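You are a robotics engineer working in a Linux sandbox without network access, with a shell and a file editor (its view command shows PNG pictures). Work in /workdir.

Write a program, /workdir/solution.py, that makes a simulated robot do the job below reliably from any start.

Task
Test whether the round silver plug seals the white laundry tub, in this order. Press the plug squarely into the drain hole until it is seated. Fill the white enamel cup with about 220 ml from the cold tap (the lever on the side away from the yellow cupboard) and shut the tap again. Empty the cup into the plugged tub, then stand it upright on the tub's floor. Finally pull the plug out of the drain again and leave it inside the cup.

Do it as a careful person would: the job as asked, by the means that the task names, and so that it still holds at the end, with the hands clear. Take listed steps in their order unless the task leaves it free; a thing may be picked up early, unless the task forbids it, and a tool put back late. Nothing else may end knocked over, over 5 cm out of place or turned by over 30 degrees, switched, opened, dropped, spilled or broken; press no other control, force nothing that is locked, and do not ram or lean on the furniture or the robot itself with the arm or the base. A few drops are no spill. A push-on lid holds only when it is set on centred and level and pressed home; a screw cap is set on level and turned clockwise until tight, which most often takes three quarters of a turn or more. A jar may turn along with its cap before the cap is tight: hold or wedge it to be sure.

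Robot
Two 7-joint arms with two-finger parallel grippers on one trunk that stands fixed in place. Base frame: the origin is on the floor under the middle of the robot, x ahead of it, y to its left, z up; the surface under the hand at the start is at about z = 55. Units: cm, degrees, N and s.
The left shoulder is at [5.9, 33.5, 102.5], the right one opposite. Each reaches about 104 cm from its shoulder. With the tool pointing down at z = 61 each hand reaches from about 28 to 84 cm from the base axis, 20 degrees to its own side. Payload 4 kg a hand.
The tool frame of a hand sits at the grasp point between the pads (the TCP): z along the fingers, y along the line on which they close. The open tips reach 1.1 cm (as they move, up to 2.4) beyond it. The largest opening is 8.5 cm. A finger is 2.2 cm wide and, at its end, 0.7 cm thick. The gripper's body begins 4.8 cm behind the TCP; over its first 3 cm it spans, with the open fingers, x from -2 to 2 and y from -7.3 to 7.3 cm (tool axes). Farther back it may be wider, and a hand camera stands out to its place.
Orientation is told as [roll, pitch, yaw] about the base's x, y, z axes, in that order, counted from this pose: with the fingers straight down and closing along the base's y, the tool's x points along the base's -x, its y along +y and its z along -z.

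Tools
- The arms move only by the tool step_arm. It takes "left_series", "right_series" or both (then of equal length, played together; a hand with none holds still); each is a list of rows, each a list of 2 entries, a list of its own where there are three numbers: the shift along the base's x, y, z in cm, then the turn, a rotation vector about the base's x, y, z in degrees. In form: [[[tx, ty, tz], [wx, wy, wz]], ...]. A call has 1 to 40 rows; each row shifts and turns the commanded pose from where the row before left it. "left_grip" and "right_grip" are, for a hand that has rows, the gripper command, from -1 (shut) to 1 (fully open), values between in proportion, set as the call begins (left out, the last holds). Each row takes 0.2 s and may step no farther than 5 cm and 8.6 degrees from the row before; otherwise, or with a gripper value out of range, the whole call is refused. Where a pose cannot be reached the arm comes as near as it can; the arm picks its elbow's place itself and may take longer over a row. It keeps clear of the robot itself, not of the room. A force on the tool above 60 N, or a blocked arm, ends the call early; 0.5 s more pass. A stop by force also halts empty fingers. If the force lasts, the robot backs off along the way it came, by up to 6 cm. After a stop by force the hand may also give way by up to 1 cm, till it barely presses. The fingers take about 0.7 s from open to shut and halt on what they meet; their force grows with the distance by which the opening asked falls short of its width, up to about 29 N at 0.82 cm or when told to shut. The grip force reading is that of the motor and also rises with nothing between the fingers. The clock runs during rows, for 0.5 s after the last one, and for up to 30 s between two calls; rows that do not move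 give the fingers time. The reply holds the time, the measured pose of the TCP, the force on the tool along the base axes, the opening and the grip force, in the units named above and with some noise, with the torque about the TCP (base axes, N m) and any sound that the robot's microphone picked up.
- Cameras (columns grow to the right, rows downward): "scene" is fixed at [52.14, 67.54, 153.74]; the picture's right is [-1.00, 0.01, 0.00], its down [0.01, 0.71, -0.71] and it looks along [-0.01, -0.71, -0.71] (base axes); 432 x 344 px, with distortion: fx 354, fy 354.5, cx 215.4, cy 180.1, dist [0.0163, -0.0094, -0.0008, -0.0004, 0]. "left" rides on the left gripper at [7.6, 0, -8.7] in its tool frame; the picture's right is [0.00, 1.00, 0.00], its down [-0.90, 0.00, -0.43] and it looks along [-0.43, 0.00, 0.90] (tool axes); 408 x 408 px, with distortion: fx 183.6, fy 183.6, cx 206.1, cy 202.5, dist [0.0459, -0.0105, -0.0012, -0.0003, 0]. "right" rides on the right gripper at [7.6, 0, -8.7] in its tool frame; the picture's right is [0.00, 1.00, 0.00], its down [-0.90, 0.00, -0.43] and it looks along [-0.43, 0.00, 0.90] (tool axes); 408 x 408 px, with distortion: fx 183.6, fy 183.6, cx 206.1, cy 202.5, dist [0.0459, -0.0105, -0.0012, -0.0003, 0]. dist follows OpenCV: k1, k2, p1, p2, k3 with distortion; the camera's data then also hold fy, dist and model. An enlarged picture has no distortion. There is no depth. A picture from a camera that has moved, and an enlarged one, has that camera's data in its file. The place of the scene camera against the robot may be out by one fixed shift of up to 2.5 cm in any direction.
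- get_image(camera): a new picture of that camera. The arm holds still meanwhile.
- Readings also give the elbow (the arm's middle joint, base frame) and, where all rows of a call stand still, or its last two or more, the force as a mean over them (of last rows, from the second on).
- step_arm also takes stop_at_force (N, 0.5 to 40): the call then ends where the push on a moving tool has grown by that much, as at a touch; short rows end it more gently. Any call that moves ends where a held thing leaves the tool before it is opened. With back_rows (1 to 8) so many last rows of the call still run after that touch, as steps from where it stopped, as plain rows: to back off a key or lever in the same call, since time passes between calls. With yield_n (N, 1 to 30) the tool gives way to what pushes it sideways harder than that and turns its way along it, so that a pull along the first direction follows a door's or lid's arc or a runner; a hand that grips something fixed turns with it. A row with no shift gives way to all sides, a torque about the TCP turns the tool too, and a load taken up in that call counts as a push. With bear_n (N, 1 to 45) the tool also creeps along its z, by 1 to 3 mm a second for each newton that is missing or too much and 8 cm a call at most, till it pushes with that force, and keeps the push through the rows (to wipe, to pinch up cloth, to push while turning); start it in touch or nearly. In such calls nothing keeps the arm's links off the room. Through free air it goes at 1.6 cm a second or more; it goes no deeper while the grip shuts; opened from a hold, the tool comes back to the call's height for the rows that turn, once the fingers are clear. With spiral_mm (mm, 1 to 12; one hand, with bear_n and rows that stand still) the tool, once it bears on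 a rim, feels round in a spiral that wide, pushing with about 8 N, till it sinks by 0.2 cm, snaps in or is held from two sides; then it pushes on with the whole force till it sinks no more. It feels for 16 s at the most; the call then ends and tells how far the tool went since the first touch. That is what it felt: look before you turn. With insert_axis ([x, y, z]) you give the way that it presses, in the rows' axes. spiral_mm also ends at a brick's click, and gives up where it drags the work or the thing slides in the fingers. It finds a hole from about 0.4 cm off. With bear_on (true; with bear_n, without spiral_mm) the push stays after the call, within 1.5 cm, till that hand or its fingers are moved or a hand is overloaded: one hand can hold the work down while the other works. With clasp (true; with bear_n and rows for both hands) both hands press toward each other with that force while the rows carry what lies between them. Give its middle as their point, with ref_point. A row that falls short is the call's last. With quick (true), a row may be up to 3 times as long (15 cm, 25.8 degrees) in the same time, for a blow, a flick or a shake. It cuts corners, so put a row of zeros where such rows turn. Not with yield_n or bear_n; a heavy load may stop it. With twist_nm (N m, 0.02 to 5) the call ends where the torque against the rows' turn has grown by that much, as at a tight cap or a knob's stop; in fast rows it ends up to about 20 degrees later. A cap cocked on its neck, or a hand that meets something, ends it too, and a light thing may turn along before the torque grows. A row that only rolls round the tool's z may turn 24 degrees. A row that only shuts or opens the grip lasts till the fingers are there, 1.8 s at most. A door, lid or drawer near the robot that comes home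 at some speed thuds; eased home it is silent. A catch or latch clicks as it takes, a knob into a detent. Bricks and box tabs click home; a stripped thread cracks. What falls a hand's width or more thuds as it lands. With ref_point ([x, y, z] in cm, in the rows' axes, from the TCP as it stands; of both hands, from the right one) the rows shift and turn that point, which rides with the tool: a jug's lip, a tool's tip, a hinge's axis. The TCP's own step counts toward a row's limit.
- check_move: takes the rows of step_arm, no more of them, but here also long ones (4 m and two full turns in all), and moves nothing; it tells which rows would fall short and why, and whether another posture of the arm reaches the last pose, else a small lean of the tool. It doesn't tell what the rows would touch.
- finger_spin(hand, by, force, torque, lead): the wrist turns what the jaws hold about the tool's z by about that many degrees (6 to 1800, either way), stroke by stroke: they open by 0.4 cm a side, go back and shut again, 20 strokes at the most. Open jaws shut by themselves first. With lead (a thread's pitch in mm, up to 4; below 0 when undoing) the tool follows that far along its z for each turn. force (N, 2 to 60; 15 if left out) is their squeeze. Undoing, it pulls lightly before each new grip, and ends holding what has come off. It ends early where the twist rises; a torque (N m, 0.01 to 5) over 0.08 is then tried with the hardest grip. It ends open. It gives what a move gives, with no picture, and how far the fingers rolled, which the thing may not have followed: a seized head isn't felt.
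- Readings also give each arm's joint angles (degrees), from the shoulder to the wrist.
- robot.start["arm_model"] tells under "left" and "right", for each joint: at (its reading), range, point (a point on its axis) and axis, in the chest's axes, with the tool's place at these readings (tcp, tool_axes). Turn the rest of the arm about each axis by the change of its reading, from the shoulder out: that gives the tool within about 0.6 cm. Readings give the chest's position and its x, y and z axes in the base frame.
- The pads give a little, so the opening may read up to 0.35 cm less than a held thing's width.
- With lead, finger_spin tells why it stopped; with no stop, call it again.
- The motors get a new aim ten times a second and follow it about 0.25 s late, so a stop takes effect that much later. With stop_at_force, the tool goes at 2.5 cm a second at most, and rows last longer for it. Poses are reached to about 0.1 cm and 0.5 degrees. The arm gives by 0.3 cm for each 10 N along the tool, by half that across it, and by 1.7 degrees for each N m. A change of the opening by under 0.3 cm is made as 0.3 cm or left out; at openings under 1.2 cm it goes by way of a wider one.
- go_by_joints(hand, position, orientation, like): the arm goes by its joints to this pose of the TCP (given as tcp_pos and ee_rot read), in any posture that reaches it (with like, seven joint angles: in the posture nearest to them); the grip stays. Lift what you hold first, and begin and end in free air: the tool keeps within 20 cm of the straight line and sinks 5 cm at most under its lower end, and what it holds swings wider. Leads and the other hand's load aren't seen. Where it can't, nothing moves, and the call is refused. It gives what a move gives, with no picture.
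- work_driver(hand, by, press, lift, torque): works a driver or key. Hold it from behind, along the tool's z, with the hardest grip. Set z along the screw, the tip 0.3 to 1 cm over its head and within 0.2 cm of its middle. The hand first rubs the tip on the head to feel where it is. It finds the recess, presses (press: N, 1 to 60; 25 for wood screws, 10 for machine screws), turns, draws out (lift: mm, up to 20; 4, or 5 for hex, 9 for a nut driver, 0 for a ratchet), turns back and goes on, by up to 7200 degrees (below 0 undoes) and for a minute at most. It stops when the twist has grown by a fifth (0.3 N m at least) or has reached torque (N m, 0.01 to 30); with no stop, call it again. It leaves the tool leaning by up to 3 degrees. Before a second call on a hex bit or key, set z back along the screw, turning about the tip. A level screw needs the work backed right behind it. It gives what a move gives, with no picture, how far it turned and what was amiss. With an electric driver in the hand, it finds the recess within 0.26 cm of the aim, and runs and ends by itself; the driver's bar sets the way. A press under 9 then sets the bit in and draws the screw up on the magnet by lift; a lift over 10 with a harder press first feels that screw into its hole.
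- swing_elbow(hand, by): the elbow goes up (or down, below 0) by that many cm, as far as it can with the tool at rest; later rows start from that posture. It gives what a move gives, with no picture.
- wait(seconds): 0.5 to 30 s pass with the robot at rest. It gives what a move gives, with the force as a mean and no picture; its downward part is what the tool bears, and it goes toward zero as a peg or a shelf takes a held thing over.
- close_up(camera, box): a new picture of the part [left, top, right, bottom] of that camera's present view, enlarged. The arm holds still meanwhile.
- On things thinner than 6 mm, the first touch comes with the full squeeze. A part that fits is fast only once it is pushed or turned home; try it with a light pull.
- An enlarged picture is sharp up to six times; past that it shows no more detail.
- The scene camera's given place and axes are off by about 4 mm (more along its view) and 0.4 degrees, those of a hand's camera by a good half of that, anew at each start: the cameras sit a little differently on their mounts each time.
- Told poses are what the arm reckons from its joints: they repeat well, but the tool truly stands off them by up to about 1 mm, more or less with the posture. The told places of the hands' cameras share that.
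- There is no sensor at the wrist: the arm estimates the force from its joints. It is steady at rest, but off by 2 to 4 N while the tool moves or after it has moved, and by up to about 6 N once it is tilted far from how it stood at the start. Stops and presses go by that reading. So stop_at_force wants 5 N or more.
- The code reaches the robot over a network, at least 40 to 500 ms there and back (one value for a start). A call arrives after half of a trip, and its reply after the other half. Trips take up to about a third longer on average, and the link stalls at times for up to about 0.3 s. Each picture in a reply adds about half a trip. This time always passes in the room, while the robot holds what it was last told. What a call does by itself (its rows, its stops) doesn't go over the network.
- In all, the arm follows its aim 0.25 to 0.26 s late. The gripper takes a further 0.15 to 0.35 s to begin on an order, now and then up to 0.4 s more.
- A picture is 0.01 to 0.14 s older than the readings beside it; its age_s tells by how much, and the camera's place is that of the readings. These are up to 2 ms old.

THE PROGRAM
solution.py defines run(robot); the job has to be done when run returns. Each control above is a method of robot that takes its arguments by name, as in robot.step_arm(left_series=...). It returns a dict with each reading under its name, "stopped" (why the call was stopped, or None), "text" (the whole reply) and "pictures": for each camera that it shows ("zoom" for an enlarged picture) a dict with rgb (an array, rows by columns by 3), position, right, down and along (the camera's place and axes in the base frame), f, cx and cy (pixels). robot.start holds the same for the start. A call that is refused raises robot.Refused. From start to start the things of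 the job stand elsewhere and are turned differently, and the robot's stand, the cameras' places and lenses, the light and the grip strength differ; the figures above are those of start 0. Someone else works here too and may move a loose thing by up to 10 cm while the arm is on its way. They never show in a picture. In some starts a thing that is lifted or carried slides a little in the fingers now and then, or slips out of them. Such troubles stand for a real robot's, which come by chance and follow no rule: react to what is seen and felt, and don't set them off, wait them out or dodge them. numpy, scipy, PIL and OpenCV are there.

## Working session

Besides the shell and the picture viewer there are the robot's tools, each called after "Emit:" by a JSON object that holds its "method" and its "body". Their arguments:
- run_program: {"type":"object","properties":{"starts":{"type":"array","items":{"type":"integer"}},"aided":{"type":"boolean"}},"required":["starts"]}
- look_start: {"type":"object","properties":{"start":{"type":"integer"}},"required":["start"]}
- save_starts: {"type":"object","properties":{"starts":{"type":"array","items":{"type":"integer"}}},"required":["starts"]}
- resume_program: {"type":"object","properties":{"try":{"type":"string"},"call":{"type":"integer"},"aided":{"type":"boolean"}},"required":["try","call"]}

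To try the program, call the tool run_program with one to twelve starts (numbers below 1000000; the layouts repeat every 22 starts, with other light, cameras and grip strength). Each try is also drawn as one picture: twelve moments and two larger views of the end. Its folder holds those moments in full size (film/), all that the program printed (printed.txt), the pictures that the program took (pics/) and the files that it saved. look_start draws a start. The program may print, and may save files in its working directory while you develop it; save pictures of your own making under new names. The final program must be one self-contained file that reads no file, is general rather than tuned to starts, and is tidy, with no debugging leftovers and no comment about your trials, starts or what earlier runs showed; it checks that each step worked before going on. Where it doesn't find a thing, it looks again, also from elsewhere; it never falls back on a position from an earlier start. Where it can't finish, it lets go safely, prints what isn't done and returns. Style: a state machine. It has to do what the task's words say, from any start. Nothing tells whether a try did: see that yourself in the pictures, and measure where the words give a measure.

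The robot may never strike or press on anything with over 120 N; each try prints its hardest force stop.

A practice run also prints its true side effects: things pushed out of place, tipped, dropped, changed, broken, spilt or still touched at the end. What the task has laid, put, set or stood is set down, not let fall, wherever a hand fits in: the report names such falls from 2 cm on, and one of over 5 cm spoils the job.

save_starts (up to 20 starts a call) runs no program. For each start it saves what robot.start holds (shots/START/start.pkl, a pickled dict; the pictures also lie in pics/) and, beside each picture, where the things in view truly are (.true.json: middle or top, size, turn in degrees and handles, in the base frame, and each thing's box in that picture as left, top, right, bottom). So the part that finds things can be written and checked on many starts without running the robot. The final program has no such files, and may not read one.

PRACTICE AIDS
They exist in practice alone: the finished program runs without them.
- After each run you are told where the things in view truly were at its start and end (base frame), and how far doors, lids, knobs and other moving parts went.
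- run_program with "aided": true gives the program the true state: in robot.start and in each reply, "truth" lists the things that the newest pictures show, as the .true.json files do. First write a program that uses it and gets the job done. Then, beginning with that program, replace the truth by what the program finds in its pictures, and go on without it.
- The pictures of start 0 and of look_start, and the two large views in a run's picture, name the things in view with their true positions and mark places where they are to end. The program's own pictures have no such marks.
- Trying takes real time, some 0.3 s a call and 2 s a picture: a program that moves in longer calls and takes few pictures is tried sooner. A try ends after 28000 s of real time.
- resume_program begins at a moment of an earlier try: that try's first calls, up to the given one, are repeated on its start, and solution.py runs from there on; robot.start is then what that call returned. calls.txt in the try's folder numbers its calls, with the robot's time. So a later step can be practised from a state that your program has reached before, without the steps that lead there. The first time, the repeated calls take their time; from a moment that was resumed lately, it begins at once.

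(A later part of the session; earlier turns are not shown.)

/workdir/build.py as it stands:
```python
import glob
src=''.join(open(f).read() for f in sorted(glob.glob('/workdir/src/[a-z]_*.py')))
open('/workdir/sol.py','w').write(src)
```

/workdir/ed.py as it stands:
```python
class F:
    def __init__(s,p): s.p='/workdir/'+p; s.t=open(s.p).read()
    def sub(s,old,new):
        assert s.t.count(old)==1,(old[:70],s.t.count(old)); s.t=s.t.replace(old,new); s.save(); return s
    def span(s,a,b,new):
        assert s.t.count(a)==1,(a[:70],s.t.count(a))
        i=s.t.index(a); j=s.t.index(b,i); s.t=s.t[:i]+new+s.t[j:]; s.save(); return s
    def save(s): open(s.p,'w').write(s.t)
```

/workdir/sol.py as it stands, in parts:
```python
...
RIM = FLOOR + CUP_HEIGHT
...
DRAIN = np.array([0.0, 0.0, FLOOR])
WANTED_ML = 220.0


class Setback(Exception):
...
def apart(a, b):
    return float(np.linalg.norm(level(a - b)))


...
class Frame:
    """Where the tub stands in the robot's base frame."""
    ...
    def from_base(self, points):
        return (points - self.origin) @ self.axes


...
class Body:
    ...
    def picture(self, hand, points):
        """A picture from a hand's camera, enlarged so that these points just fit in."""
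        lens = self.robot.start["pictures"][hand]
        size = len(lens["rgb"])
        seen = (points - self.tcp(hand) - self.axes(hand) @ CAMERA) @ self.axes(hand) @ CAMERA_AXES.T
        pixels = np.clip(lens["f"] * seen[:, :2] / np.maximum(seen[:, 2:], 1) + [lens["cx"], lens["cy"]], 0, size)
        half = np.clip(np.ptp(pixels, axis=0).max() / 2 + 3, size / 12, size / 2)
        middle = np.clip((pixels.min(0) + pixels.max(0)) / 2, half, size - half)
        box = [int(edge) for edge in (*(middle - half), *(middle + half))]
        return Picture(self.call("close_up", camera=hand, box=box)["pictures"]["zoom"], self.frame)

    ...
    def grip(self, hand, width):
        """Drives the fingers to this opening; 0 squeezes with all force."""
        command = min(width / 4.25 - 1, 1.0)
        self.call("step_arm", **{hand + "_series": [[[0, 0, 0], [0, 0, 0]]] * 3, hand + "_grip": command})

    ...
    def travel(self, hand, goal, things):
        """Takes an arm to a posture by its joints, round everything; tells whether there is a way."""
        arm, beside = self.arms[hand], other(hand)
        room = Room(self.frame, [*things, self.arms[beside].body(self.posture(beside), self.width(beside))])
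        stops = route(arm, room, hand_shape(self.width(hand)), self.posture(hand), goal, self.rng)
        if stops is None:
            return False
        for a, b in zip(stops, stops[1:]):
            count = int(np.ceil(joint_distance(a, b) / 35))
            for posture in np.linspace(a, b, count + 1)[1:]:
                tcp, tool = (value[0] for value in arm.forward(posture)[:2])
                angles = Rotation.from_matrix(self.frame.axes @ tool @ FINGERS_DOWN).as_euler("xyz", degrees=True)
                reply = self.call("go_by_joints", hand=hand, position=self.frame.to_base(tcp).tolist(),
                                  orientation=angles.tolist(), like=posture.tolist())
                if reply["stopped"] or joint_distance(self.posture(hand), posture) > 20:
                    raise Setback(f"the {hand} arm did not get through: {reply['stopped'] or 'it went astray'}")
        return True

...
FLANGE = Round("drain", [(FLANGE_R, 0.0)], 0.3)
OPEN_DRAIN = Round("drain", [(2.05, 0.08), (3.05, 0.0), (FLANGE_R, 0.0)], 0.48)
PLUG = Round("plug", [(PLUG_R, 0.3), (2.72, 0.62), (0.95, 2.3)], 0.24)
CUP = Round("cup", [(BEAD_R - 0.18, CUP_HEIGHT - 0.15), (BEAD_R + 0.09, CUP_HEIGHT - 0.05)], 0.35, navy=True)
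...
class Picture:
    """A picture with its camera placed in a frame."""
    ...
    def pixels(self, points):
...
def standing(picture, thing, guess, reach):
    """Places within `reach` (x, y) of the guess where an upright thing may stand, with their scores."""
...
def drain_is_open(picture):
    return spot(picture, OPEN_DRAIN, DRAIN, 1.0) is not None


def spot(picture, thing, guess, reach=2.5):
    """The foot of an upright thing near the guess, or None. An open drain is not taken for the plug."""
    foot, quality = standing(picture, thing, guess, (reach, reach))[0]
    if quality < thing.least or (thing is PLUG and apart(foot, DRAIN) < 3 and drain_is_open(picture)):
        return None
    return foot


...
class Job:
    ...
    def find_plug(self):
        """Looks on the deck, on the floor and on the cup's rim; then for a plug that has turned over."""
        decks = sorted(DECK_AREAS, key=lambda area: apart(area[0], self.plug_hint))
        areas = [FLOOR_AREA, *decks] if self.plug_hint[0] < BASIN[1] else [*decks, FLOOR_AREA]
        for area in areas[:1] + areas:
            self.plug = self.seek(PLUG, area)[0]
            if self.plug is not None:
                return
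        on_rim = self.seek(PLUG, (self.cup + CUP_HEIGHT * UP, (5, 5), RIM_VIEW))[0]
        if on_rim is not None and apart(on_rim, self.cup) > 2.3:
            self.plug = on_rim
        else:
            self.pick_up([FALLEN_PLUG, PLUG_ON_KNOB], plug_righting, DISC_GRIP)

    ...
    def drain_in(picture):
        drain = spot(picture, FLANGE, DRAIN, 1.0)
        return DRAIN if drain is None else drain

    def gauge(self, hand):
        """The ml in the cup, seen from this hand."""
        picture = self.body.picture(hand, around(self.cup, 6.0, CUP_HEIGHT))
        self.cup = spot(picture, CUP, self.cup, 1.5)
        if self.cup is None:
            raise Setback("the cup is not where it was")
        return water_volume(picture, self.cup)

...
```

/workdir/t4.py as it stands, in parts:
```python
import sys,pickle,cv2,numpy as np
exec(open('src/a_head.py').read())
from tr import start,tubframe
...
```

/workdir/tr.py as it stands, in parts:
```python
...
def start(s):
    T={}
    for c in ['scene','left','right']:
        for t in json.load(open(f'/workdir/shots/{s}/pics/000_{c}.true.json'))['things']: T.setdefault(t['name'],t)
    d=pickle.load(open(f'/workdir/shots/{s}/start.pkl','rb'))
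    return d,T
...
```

View /workdir/v/a.png

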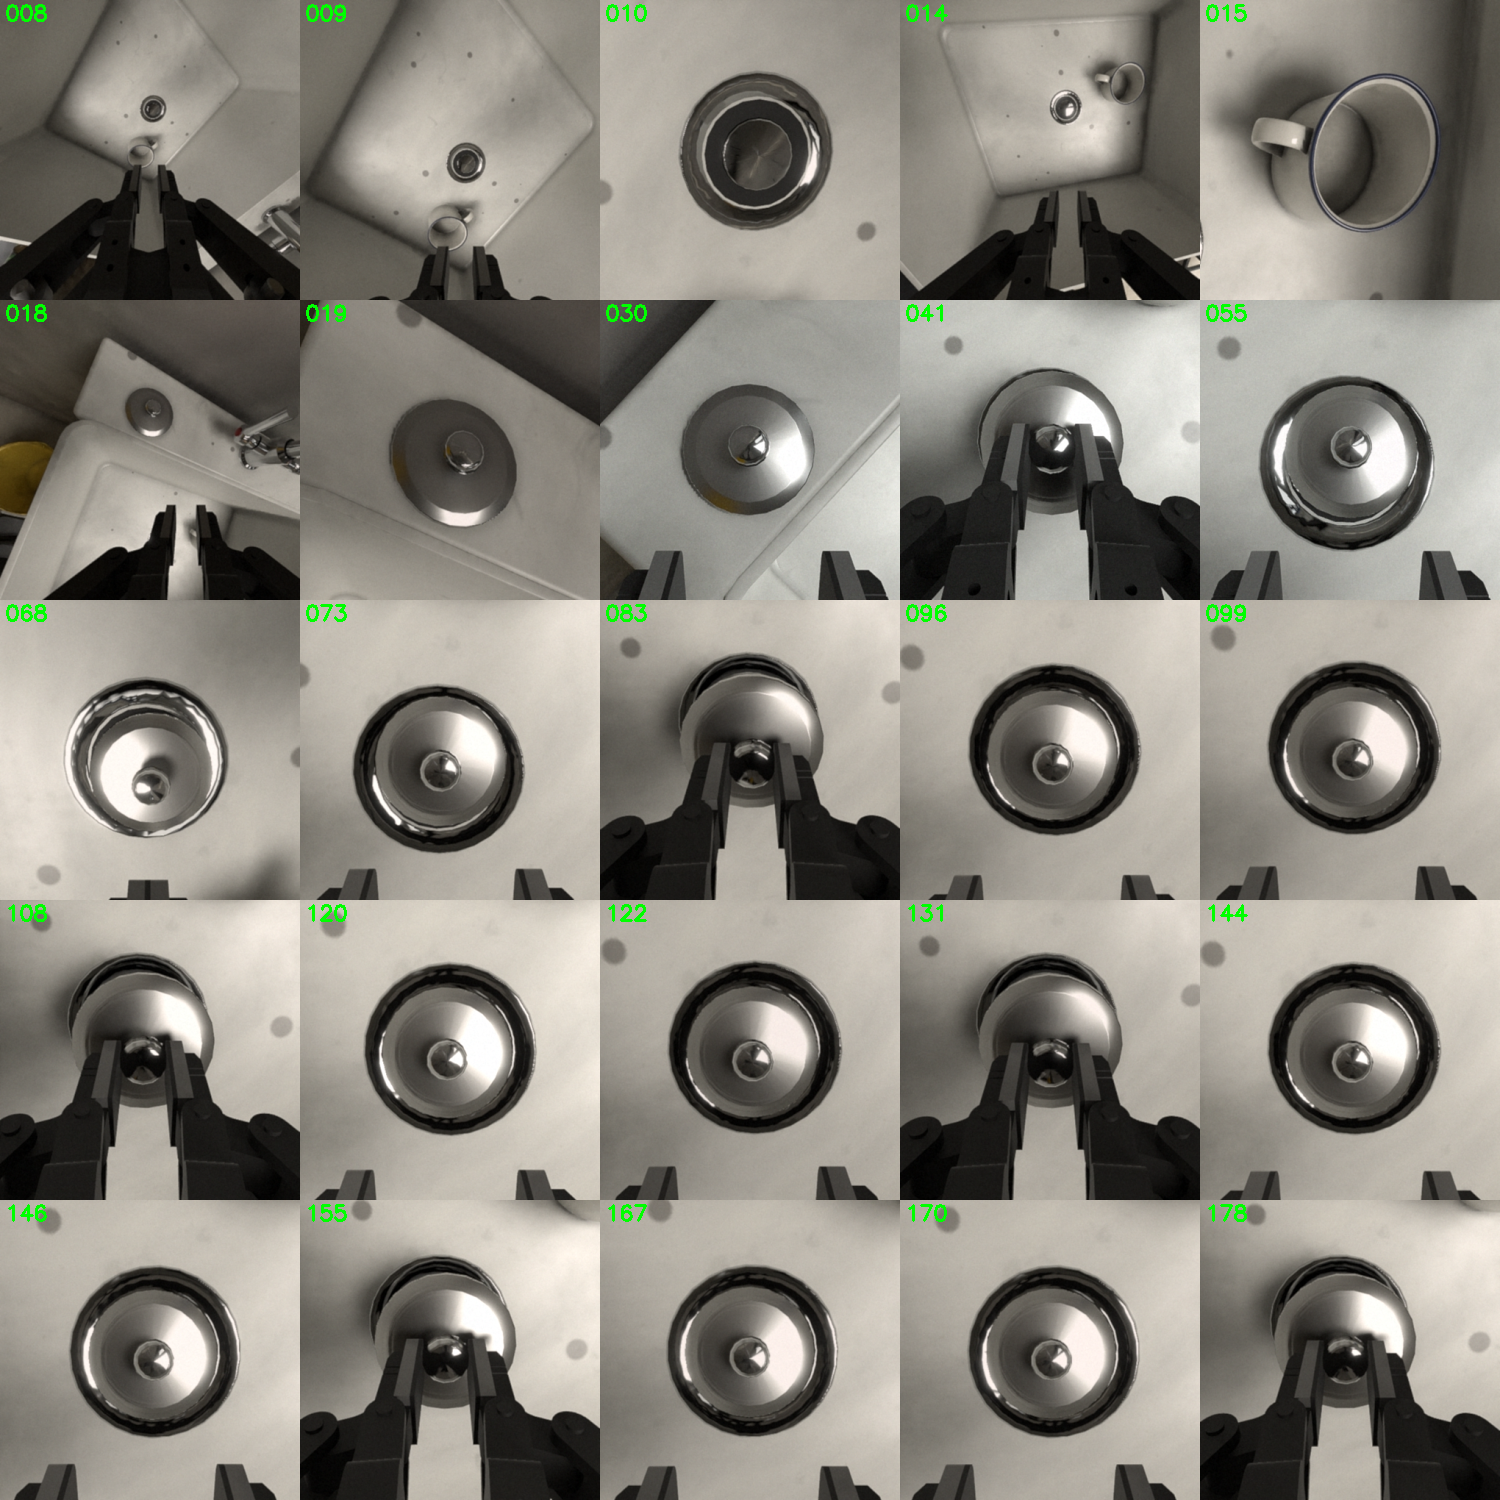

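```bash
cd /workdir && ls runs/054_start243/pics | head -24 | tr '\n' ' '; cat > h9.py <<'EOF'
import sys,json,glob,cv2,numpy as np
from sol import *
np.set_printoptions(precision=2,suppress=True,linewidth=200)
def load(f):
    d=json.load(open(f[:-3]+'json')); d['rgb']=cv2.imread(f)[...,::-1].copy(); return d
if __name__=='__main__':
    run=sys.argv[1]; fr=Frame(*map(float,sys.argv[2:5]))
    for f in sorted(glob.glob('runs/%s/pics/*_zoom.png'%run))[:int(sys.argv[5])]:
        d=load(f); p=Picture(d,fr); px=p.pixels(DRAIN)
        if d['f']<400 or not (100<px[0]<300 and 100<px[1]<300): continue
        a=standing(p,FLANGE,DRAIN,(2.5,2.5))[0]; b=standing(p,PLUG,DRAIN,(2.5,2.5))[0]
        print(f[-12:-9],'cam',p.position,'flange',a[0][:2],'%.2f'%a[1],'plug',b[0][:2],'%.2f'%b[1],'rel %.2f'%apart(a[0],b[0]))
EOF
python3 h9.py 054_start243 64.6 -6.2 45 26
```

```text
000_left.json 000_left.png 000_right.json 000_right.png 000_scene.json 000_scene.png 008_zoom.json 008_zoom.png 009_zoom.json 009_zoom.png 010_zoom.json 010_zoom.png 014_zoom.json 014_zoom.png 015_zoom.json 015_zoom.png 018_zoom.json 018_zoom.png 019_zoom.json 019_zoom.png 030_zoom.json 030_zoom.png 041_zoom.json 041_zoom.png 010 cam [-12.78   2.47 102.38] flange [ 0.04 -0.43] 0.85 plug [ 0.5  -0.17] 0.27 rel 0.53
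041 cam [ 1.68 -1.83 74.76] flange [-0.36  0.07] 0.34 plug [-0.45  0.07] 0.10 rel 0.09
055 cam [-1.97  1.56 80.01] flange [-0.06  0.02] 0.81 plug [ 0.2  -0.48] 0.67 rel 0.57
068 cam [ 0.28  7.05 78.86] flange [-0.22 -0.25] 0.86 plug [ 0.03 -0.78] 0.65 rel 0.58
073 cam [ 2.93 -4.24 79.43] flange [0.01 0.52] 0.80 plug [ 0.28 -0.06] 0.65 rel 0.65
083 cam [ 3.67 -5.31 73.49] flange [-0.04  0.43] 0.36 plug [ 1.15 -0.19] 0.12 rel 1.34
096 cam [ 2.49 -3.08 79.68] flange [-0.06  0.48] 0.78 plug [-0.02  0.64] 0.64 rel 0.16
099 cam [ 2.4  -1.94 79.59] flange [-0.08  0.48] 0.85 plug [-0.03  0.63] 0.70 rel 0.15
108 cam [ 4.34 -3.86 73.75] flange [-0.14  0.4 ] 0.41 plug [ 1.34 -0.69] 0.13 rel 1.83
120 cam [ 2.46 -1.9  79.99] flange [-0.09  0.47] 0.82 plug [0.01 0.6 ] 0.66 rel 0.16
122 cam [ 2.72 -2.67 79.49] flange [0.   0.53] 0.81 plug [0.09 0.67] 0.69 rel 0.17
131 cam [ 3.61 -5.11 73.58] flange [-0.06  0.42] 0.40 plug [-0.85  1.14] 0.11 rel 1.07
144 cam [ 2.57 -2.98 80.07] flange [-0.02  0.52] 0.78 plug [0.02 0.62] 0.66 rel 0.12
146 cam [ 2.04 -0.81 79.77] flange [-0.15  0.44] 0.84 plug [-0.09  0.56] 0.67 rel 0.12
155 cam [ 4.31 -2.79 74.07] flange [-0.18  0.39] 0.36 plug [-1.05  0.46] 0.11 rel 0.87
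167 cam [ 1.92 -0.88 80.18] flange [-0.15  0.45] 0.80 plug [0.   0.55] 0.70 rel 0.18
170 cam [ 2.5  -1.18 79.68] flange [-0.13  0.49] 0.81 plug [0.03 0.57] 0.68 rel 0.18
178 cam [ 4.48 -3.29 73.92] flange [-0.42  0.56] 0.29 plug [ 1.18 -0.9 ] 0.12 rel 2.18
191 cam [ 2.21 -1.14 80.21] flange [-0.15  0.45] 0.81 plug [-0.18  0.64] 0.66 rel 0.20
```

```bash
cd /workdir && python3 h9.py 054_start251 64.6 -6.2 45 22; cut -d' ' -f1,4 runs/054_start251/calls.txt | sed -n 1,110p | tr '\n' ' ' | sed 's/go_by_joints/J/g;s/step_arm/S/g;s/close_up/C/g'; python3 last.py 054_start251 5 20; grep -n "apart(" src/e_job.py src/d_see.py
```

```text
011 cam [ -5.61  10.78 102.11] flange [-0.13  0.27] 0.77 plug [-0.76 -0.18] 0.29 rel 0.78
042 cam [ 1.99 -1.22 74.69] flange [-0.62  0.36] 0.30 plug [ 0.52 -1.12] 0.13 rel 1.87
050 cam [-1.21  1.52 80.16] flange [-0.14 -0.18] 0.63 plug [-0.08  0.2 ] 0.55 rel 0.39
064 cam [ 6.89 -2.55 78.91] flange [-0.08  0.22] 0.63 plug [0.1  0.56] 0.50 rel 0.38
079 cam [ 6.87 -2.67 78.88] flange [-0.1   0.14] 0.53 plug [0.05 0.73] 0.30 rel 0.61
100 cam [ 3.71 -4.7  73.46] flange [-0.06  0.32] 0.35 plug [ 0.44 -0.63] 0.18 rel 1.08
112 cam [ 2.67 -3.3  79.68] flange [-0.08  0.15] 0.57 plug [-0.01  0.51] 0.50 rel 0.38
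115 cam [ 6.92 -2.52 78.89] flange [-0.07  0.23] 0.60 plug [-0.05  0.56] 0.51 rel 0.33
128 cam [ 6.88 -2.5  78.93] flange [-0.06  0.23] 0.60 plug [-0.05  0.56] 0.49 rel 0.34
1 J 2 J 3 S 4 J 5 J 6 C 7 C 8 C 9 J 10 C 11 C 12 J 13 J 14 C 15 C 16 J 17 J 18 J 19 S 20 J 21 J 22 J 23 C 24 S 25 S 26 S 27 S 28 S 29 S 30 S 31 C 32 S 33 S 34 S 35 S 36 S 37 C 38 J 39 J 40 J 41 J 42 S 43 J 44 J 45 J 46 J 47 C 48 S 49 S 50 S 51 S 52 S 53 S 54 S 55 S 56 S 57 S 58 S 59 C 60 S 61 J 62 J 63 C 64 C 65 S 66 J 67 J 68 C 69 S 70 S 71 S 72 S 73 S 74 S 75 S 76 C 77 S 78 S 79 S 80 S 81 S 82 S 83 S 84 S 85 S 86 C 87 S 88 J 89 C 90 S 91 S 92 S 93 S 94 S 95 S 96 S 97 S 98 S 99 S 100 C 101 S 102 J 103 C 104 S 105 S 106 S 107 S 108 S 109 S 110 S src/e_job.py:28:        if all(apart(place, better) > 2.5 for better in places):
src/e_job.py:140:        decks = sorted(DECK_AREAS, key=lambda area: apart(area[0], self.plug_hint))
src/e_job.py:147:        if on_rim is not None and apart(on_rim, self.cup) > 2.3:
src/e_job.py:162:        if self.plug is None or apart(self.plug, believed) > 1.3:
src/e_job.py:168:        if self.cup is None or apart(self.cup, believed) > 1.3:
src/e_job.py:177:        return np.inf if self.plug is None else apart(self.plug, self.drain_in(picture))
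src/e_job.py:262:        plugging = apart(goal, DRAIN) < 0.1
src/e_job.py:265:        if plugging and apart(self.plug, DRAIN) < 1.5:
src/e_job.py:321:        seen = next((seen for _, _, seen in self.see_fallen(hand, [thing], lie) if apart(seen, lie) < 0.8), lie)
src/e_job.py:333:        self.plugs_turn = not self.plugs_turn and apart(self.plug, DRAIN) > 1.5
src/e_job.py:341:        return standing_room(self.rng, min(shoulders, key=lambda shoulder: apart(shoulder, DRAIN)))
src/e_job.py:429:        if apart(self.plug, DRAIN) < 0.8:
src/e_job.py:431:        if apart(self.cup, DRAIN) < 8.9 or apart(self.cup + 6 * bearing(self.handle), DRAIN) < 6.2:
src/e_job.py:449:            if self.plug is not None and apart(self.plug, DRAIN) < 0.8:
src/e_job.py:468:        if apart(self.cup, FILL_SPOT) < 1.0:
src/e_job.py:476:        if apart(self.cup, FILL_SPOT) > 1.7:
src/e_job.py:534:        if apart(self.plug, self.cup) < 1.2:
src/d_see.py:197:    if quality < thing.least or (thing is PLUG and apart(foot, DRAIN) < 3 and drain_is_open(picture)):
```

View /workdir/v/a.png

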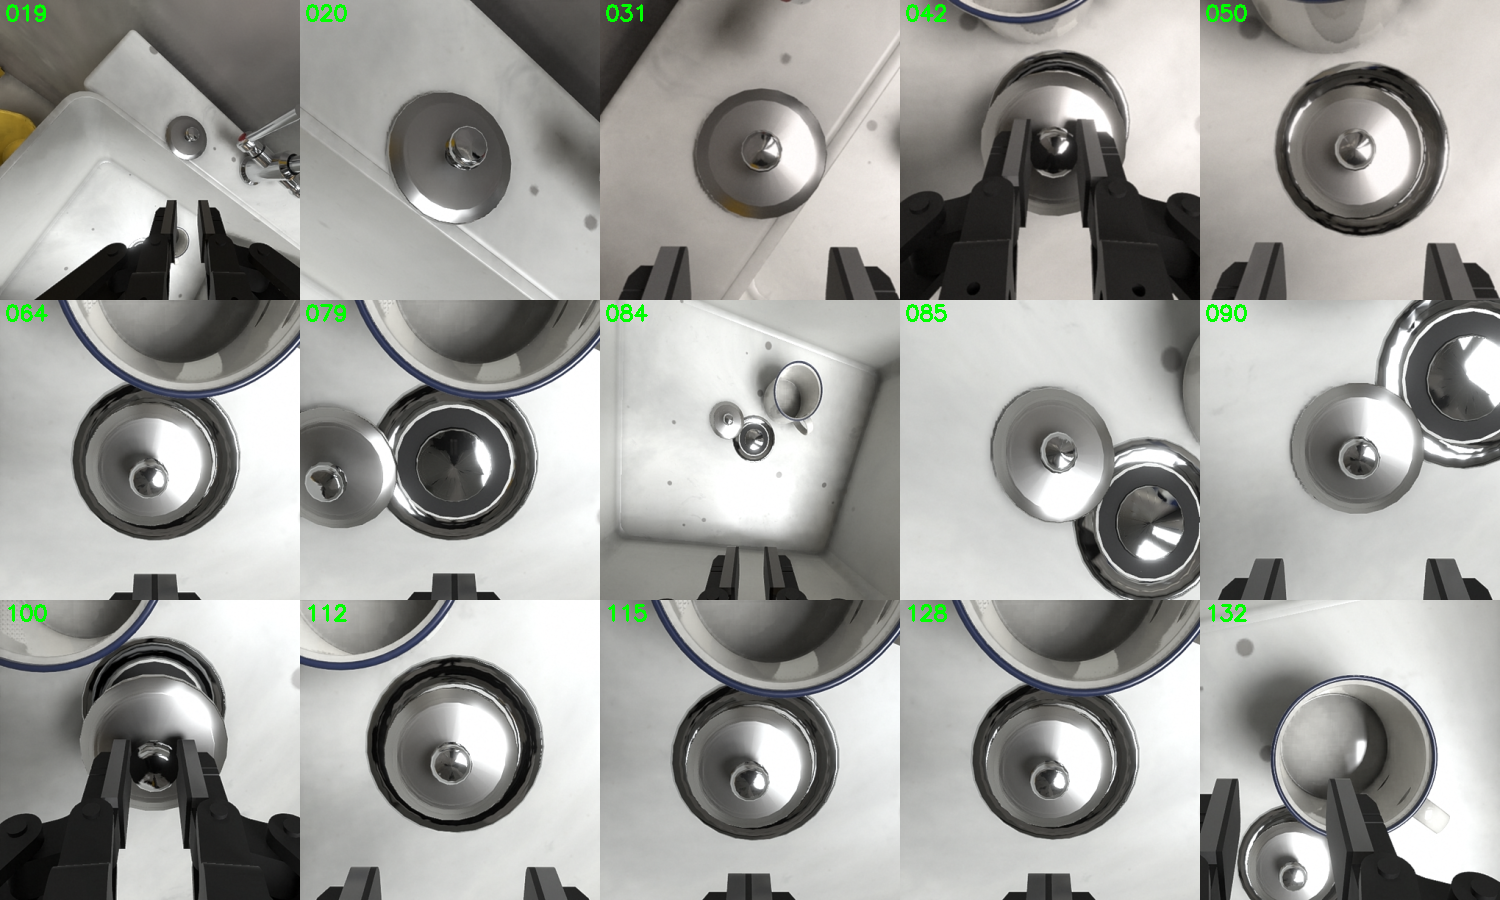

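```bash
cd /workdir && cat > h10.py <<'EOF'
from ed import F
a=F('src/a_head.py')
a.sub('''WANTED_ML = 220.0
''','''WANTED_ML = 220.0
DRIFT = 1.8                                # how far apart two views may put one and the same place
''')
d=F('src/d_see.py')
d.sub('spot(picture, OPEN_DRAIN, DRAIN, 1.0)','spot(picture, OPEN_DRAIN, DRAIN, DRIFT)')
e=F('src/e_job.py')
e.sub('if self.plug is None or apart(self.plug, believed) > 1.3:','if self.plug is None or apart(self.plug, believed) > DRIFT:')
e.sub('if self.cup is None or apart(self.cup, believed) > 1.3:','if self.cup is None or apart(self.cup, believed) > DRIFT:')
e.sub('spot(picture, FLANGE, DRAIN, 1.0)','spot(picture, FLANGE, DRAIN, DRIFT)')
e.sub('spot(picture, CUP, self.cup, 1.5)','spot(picture, CUP, self.cup, DRIFT)')
e.sub('if plugging and apart(self.plug, DRAIN) < 1.5:','if plugging and self.plug[2] < RIM and apart(self.plug, DRAIN) < 2 * DRIFT:')
e.sub('apart(self.plug, DRAIN) > 1.5','apart(self.plug, DRAIN) > DRIFT')
e.sub('''        if apart(self.plug, DRAIN) < 0.8:
            return "press_plug"''','''        if apart(self.plug, DRAIN) < DRIFT:
            return "press_plug"''')
e.sub('''            if self.plug is not None and apart(self.plug, DRAIN) < 0.8:
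''','''            if self.plug is not None:
''')
e.sub('if apart(self.plug, self.cup) < 1.2:','if apart(self.plug, self.cup) < DRIFT:')
e.sub('if plugging and self.plug[2] < RIM and apart','if plugging and apart')
EOF
python3 h10.py && python3 build.py && awk 'length>120' sol.py; diff solution_v8.py sol.py
```

```text
39a40
> DRIFT = 1.8                                # how far apart two views may put one and the same place
1020c1021
<     return spot(picture, OPEN_DRAIN, DRAIN, 1.0) is not None
---
>     return spot(picture, OPEN_DRAIN, DRAIN, DRIFT) is not None
1239c1240
<         if self.plug is None or apart(self.plug, believed) > 1.3:
---
>         if self.plug is None or apart(self.plug, believed) > DRIFT:
1245c1246
<         if self.cup is None or apart(self.cup, believed) > 1.3:
---
>         if self.cup is None or apart(self.cup, believed) > DRIFT:
1258c1259
<         drain = spot(picture, FLANGE, DRAIN, 1.0)
---
>         drain = spot(picture, FLANGE, DRAIN, DRIFT)
1264c1265
<         self.cup = spot(picture, CUP, self.cup, 1.5)
---
>         self.cup = spot(picture, CUP, self.cup, DRIFT)
1342c1343
<         if plugging and apart(self.plug, DRAIN) < 1.5:
---
>         if plugging and apart(self.plug, DRAIN) < 2 * DRIFT:
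1410c1411
<         self.plugs_turn = not self.plugs_turn and apart(self.plug, DRAIN) > 1.5
---
>         self.plugs_turn = not self.plugs_turn and apart(self.plug, DRAIN) > DRIFT
1506c1507
<         if apart(self.plug, DRAIN) < 0.8:
---
>         if apart(self.plug, DRAIN) < DRIFT:
1526c1527
<             if self.plug is not None and apart(self.plug, DRAIN) < 0.8:
---
>             if self.plug is not None:
1611c1612
<         if apart(self.plug, self.cup) < 1.2:
---
>         if apart(self.plug, self.cup) < DRIFT:
```

```bash
cd /workdir && python3 - <<'EOF'
from ed import F
e=F('src/e_job.py')
e.sub('apart(self.plug, believed) > DRIFT:','apart(self.plug, believed) > 1.3:')
e.sub('apart(self.cup, believed) > DRIFT:','apart(self.cup, believed) > 1.3:')
EOF
python3 build.py; cat > h11.py <<'EOF'
from h9 import *
from tr import start
from multiprocessing import Pool
def one(run):
    n=int(run.split('start')[1]); h=start(n%22)[1]['laundry tub plug hole']; fr=Frame(h['top'][0],h['top'][1],h['yaw']+90)
    seen=[]; rel=[]
    for f in sorted(glob.glob(run+'/pics/*_zoom.png'))[:70]:
        j=json.load(open(f[:-3]+'json'))
        if j['f']<400: continue
        pos=fr.from_base(np.array(j['position'])); ax=np.array([j['right'],j['down'],j['along']])@fr.axes; s=ax@(DRAIN-pos); px=j['f']*s[:2]/s[2]+[j['cx'],j['cy']]
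        if not (140<px[0]<270 and 140<px[1]<270): continue
        p=Picture(load(f),fr); a=standing(p,FLANGE,DRAIN,(1.8,1.8))[0]
        if a[1]>0.5:
            seen.append(a[0])
            b=spot(p,PLUG,DRAIN)
            if b is not None: rel.append(apart(b,a[0]))
    return run[5:],apart(seen[0],DRAIN),max(apart(s,DRAIN) for s in seen),max(apart(s,seen[0]) for s in seen),np.round(rel[:7],2)
if __name__=='__main__':
    R=Pool(2).map(one,sorted(sum([glob.glob('runs/%s_start*'%r) for r in ('031','044','046','050','054')],[])))
    for r in sorted(R,key=lambda r:-r[3]): print('%s survey err %.2f  worst view %.2f  worst vs survey %.2f'%r[:4],r[4])
EOF
time python3 h11.py
```

```text
044_start200 survey err 0.47  worst view 0.62  worst vs survey 1.05 [0.18 0.09 0.11 0.06 0.06 0.22]
031_start141 survey err 0.55  worst view 0.65  worst vs survey 1.04 [0.88 0.98 0.88 0.09 0.12 0.09 0.08]
050_start238 survey err 0.48  worst view 0.52  worst vs survey 0.99 [0.37 0.35 0.37 0.32 0.34 0.39]
046_start218 survey err 0.48  worst view 0.49  worst vs survey 0.96 [0.83 0.81 0.85 0.14 0.11 0.13 0.1 ]
054_start243 survey err 0.43  worst view 0.53  worst vs survey 0.96 [0.57 0.58 0.65 0.16 0.15 0.16 0.17]
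031_start138 survey err 0.33  worst view 0.63  worst vs survey 0.89 [0.53 0.44 0.43 0.48 0.48 0.47]
031_start139 survey err 0.46  worst view 0.52  worst vs survey 0.89 [0.17 0.25 0.26 0.29 0.28 0.17]
050_start240 survey err 0.41  worst view 0.42  worst vs survey 0.82 [0.65 0.89 0.1  0.15 0.16]
050_start230 survey err 0.39  worst view 0.62  worst vs survey 0.81 [0.7  0.82 0.76 0.12 0.12 0.11 0.23]
054_start242 survey err 0.42  worst view 0.42  worst vs survey 0.77 [0.14 0.1  0.11 0.06 0.1  0.15]
046_start215 survey err 0.16  worst view 0.65  worst vs survey 0.76 [0.41 0.35 0.36 0.34 0.35 0.36]
031_start145 survey err 0.38  worst view 0.60  worst vs survey 0.75 [0.36 0.37 0.37 0.37 0.39 0.35]
050_start241 survey err 0.45  worst view 0.53  worst vs survey 0.73 [0.9  0.83 0.84 0.06 0.05 0.03 0.03]
050_start237 survey err 0.42  worst view 0.42  worst vs survey 0.70 [0.61 0.64 0.5  0.13 0.1  0.06 0.1 ]
054_start245 survey err 0.41  worst view 0.45  worst vs survey 0.67 [0.5  0.53 0.54 0.07 0.08 0.08 0.1 ]
031_start142 survey err 0.47  worst view 0.50  worst vs survey 0.66 [0.31 0.42 0.27 0.32 0.29 0.16 0.25]
031_start144 survey err 0.21  worst view 0.45  worst vs survey 0.65 [0.36 0.34 0.36 0.35 0.36 0.39]
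044_start211 survey err 0.27  worst view 0.52  worst vs survey 0.64 [0.61 0.55 0.54 0.11 0.08 0.09 0.08]
044_start201 survey err 0.20  worst view 0.42  worst vs survey 0.62 [0.76 0.84 0.78 0.06 0.12 0.11 0.07]
054_start251 survey err 0.30  worst view 0.54  worst vs survey 0.61 [0.39 0.38 0.38 0.33 0.34 0.41 0.37]
050_start233 survey err 0.40  worst view 0.40  worst vs survey 0.61 [0.84 0.76 0.77 0.1  0.09 0.1  0.1 ]
044_start209 survey err 0.27  worst view 0.56  worst vs survey 0.60 [0.35 0.29 0.3  0.33 0.29 0.33]
031_start146 survey err 0.32  worst view 0.40  worst vs survey 0.60 [0.29 0.28 0.34 0.21 0.27]
046_start216 survey err 0.39  worst view 0.40  worst vs survey 0.59 [0.4  0.42 0.42 0.44 0.48 0.37 0.67]
054_start248 survey err 0.68  worst view 0.68  worst vs survey 0.58 [0.54 0.53 0.55 0.08 0.07 0.03 0.08]
044_start202 survey err 0.34  worst view 0.34  worst vs survey 0.58 [0.57 0.53 0.58 0.09 0.08 0.1  0.15]
031_start137 survey err 0.28  worst view 0.30  worst vs survey 0.57 [0.29 0.29 0.29 0.29 0.32 0.29]
054_start247 survey err 0.29  worst view 0.50  worst vs survey 0.57 [0.69 0.68 0.7  0.16 0.12 0.1  0.19]
050_start234 survey err 0.34  worst view 0.34  worst vs survey 0.56 [0.24 0.17 0.18 0.13 0.2  0.16]
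044_start208 survey err 0.31  worst view 0.39  worst vs survey 0.56 [0.14 0.1  0.09 0.38 0.35 0.35 0.33]
046_start222 survey err 0.21  worst view 0.37  worst vs survey 0.55 [0.14 0.13 0.14 0.18 0.12 0.2 ]
044_start203 survey err 0.29  worst view 0.52  worst vs survey 0.55 [0.58 0.69 0.71 0.15 0.12 0.13 0.27]
050_start232 survey err 0.16  worst view 0.43  worst vs survey 0.54 [0.19 0.42 0.37 0.31 0.27 0.22]
046_start212 survey err 0.49  worst view 0.49  worst vs survey 0.53 [0.29 0.36 0.31]
054_start249 survey err 0.46  worst view 0.51  worst vs survey 0.53 [0.42 0.39 0.39 0.39 0.4  0.38]
044_start206 survey err 0.18  worst view 0.38  worst vs survey 0.52 [0.36 0.28 0.29 0.38 0.31 0.36]
031_start136 survey err 0.36  worst view 0.51  worst vs survey 0.52 [0.44 0.51 0.47 0.17 0.19 0.19 0.18]
054_start246 survey err 0.25  worst view 0.29  worst vs survey 0.51 [0.47 0.53 0.59 0.11 0.13 0.13 0.19]
046_start217 survey err 0.17  worst view 0.32  worst vs survey 0.48 [0.51 0.54 0.55 0.12 0.16 0.17 0.16]
050_start231 survey err 0.38  worst view 0.38  worst vs survey 0.48 [0.3  0.31 0.24 0.2  0.21 1.09 1.11]
046_start223 survey err 0.07  worst view 0.39  worst vs survey 0.46 [0.25 0.21 0.2  0.25 0.22 0.3 ]
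054_start244 survey err 0.07  worst view 0.45  worst vs survey 0.43 [0.25 0.23 0.24 0.27 0.23 0.23]
046_start220 survey err 0.23  worst view 0.30  worst vs survey 0.43 [0.08 0.05 0.13 0.07 0.18 0.1 ]
050_start236 survey err 0.21  worst view 0.31  worst vs survey 0.41 [0.69 0.58 0.65 0.19 0.21 0.23 0.23]
050_start235 survey err 0.18  worst view 0.25  worst vs survey 0.41 [0.21 0.12 0.14 0.16 0.16]
054_start250 survey err 0.30  worst view 0.30  worst vs survey 0.41 [0.37 0.29 0.29 0.38 0.45 0.33]
054_start253 survey err 0.04  worst view 0.36  worst vs survey 0.38 [0.53 0.61 0.56 0.1  0.06 0.07 0.37]
054_start252 survey err 0.32  worst view 0.32  worst vs survey 0.36 [0.3  0.38 0.39 0.48 0.43 0.43]
046_start213 survey err 0.13  worst view 0.26  worst vs survey 0.35 [0.31 0.31 0.3  0.25 0.32]
044_start204 survey err 0.17  worst view 0.35  worst vs survey 0.35 [0.28 0.25 0.24 0.27 0.25 0.27]
044_start210 survey err 0.06  worst view 0.36  worst vs survey 0.30 [0.18 0.15 0.14 0.22 0.16 0.14 0.19]
031_start147 survey err 0.21  worst view 0.27  worst vs survey 0.29 [0.17 0.24 0.23 0.18 0.21 0.26]
050_start239 survey err 0.21  worst view 0.27  worst vs survey 0.26 [0.1  0.15 0.15 0.09 0.03 0.11 0.13]
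031_start143 survey err 0.34  worst view 0.34  worst vs survey 0.26 [0.36 0.37 0.4  0.38]
046_start221 survey err 0.14  worst view 0.15  worst vs survey 0.25 [0.24 0.2  0.08 0.21 0.16 0.2 ]
031_start140 survey err 0.07  worst view 0.18  worst vs survey 0.25 [0.26 0.32 0.33 0.21 0.31 0.22]
044_start207 survey err 0.07  worst view 0.18  worst vs survey 0.22 [0.27 0.25 0.25 0.28 0.24 0.29]
044_start205 survey err 0.17  worst view 0.25  worst vs survey 0.20 [0.09 0.12 0.13 0.17 0.13 0.11]
046_start219 survey err 0.08  worst view 0.19  worst vs survey 0.19 [0.1  0.14 0.16 0.1  0.11 0.16]
046_start214 survey err 0.15  worst view 0.20  worst vs survey 0.17 [0.72 0.69 0.11 0.1  0.09 0.09 0.04]
real	0m32.270s
user	0m52.141s
sys	0m1.527s
```

```bash
cd /workdir && cat > h12.py <<'EOF'
import glob,cv2,numpy as np,sys
rows=[]
for run in sys.argv[1:]:
    fs=sorted(glob.glob('runs/%s/pics/*_zoom.png'%run))[-8:]; row=[]
    for f in fs:
        im=cv2.resize(cv2.imread(f),(190,190),interpolation=cv2.INTER_AREA); cv2.putText(im,run[-3:]+' '+f[-12:-9],(3,14),0,.5,(0,0,255),1); row.append(im)
    rows.append(np.hstack(row))
cv2.imwrite('v/a.png',np.vstack(rows))
EOF
python3 h12.py 031_start138 054_start252 054_start249 054_start250 050_start238 046_start215
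```

```text
(no output)
```

View /workdir/v/a.png

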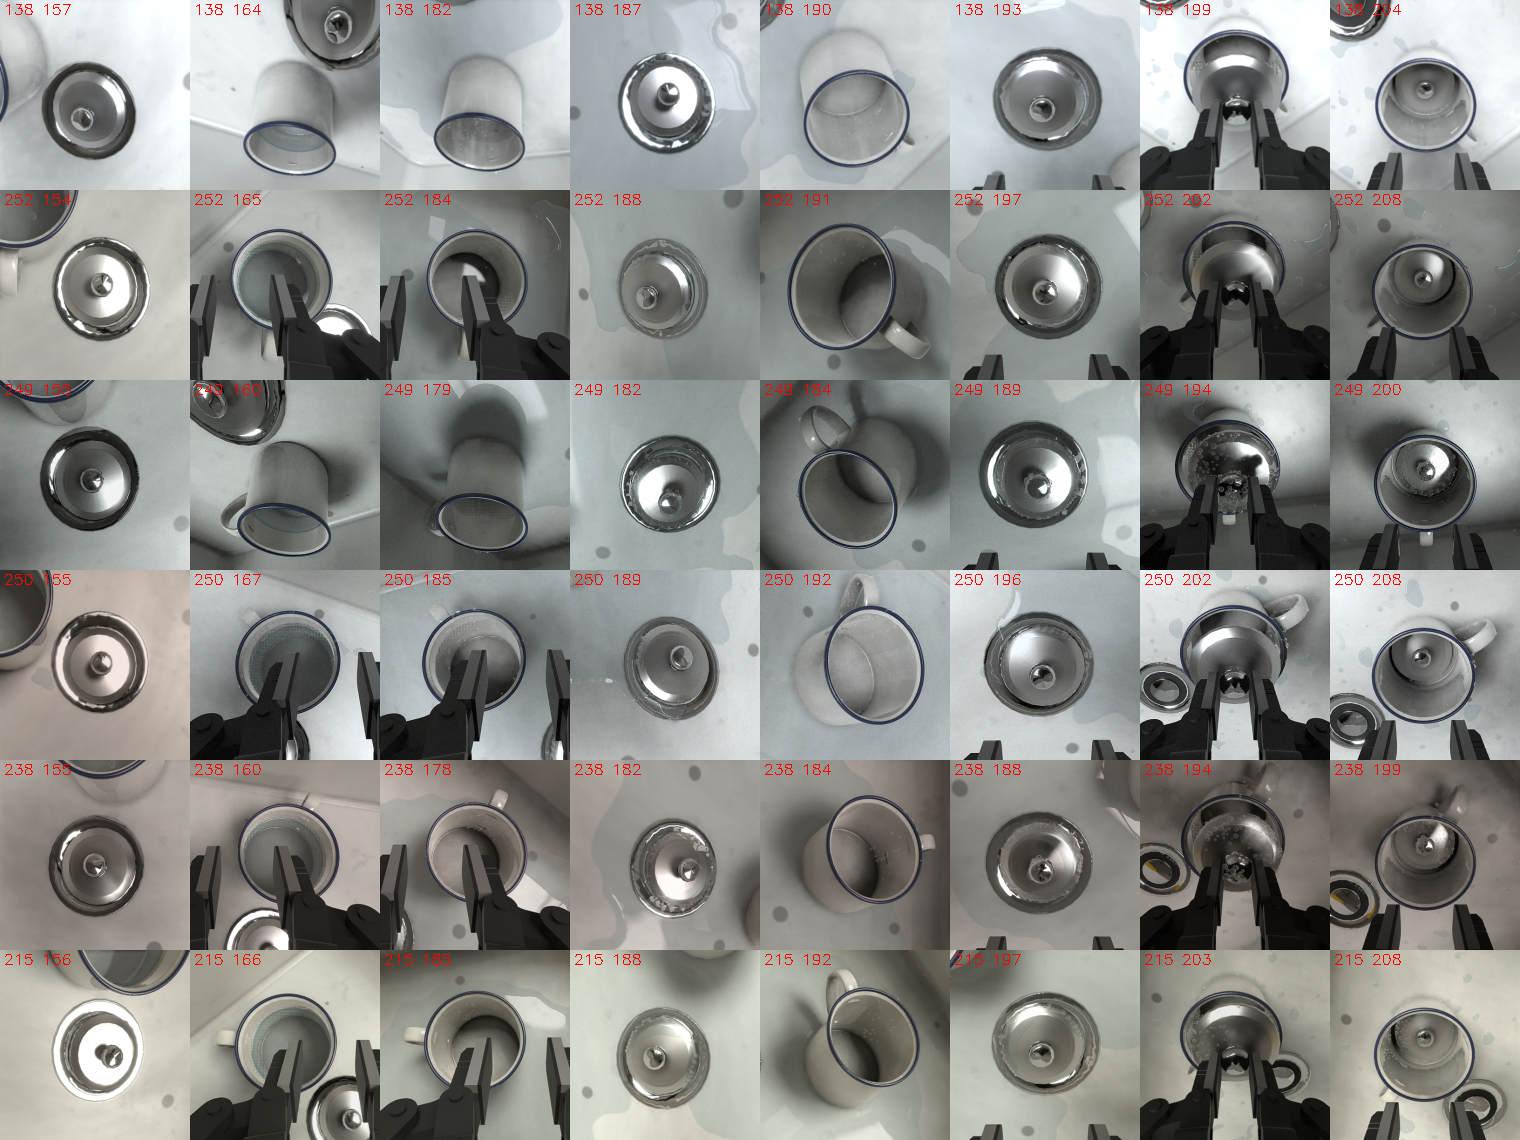

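```bash
cd /workdir && python3 build.py && awk 'length>120' sol.py | head && wc -l sol.py && diff solution_v8.py sol.py
```

```text
1676 sol.py
39a40
> DRIFT = 1.8                                # how far apart two views may put one and the same place
1020c1021
<     return spot(picture, OPEN_DRAIN, DRAIN, 1.0) is not None
---
>     return spot(picture, OPEN_DRAIN, DRAIN, DRIFT) is not None
1258c1259
<         drain = spot(picture, FLANGE, DRAIN, 1.0)
---
>         drain = spot(picture, FLANGE, DRAIN, DRIFT)
1264c1265
<         self.cup = spot(picture, CUP, self.cup, 1.5)
---
>         self.cup = spot(picture, CUP, self.cup, DRIFT)
1342c1343
<         if plugging and apart(self.plug, DRAIN) < 1.5:
---
>         if plugging and apart(self.plug, DRAIN) < 2 * DRIFT:
1410c1411
<         self.plugs_turn = not self.plugs_turn and apart(self.plug, DRAIN) > 1.5
---
>         self.plugs_turn = not self.plugs_turn and apart(self.plug, DRAIN) > DRIFT
1506c1507
<         if apart(self.plug, DRAIN) < 0.8:
---
>         if apart(self.plug, DRAIN) < DRIFT:
1526c1527
<             if self.plug is not None and apart(self.plug, DRAIN) < 0.8:
---
>             if self.plug is not None:
1611c1612
<         if apart(self.plug, self.cup) < 1.2:
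---
>         if apart(self.plug, self.cup) < DRIFT:
```

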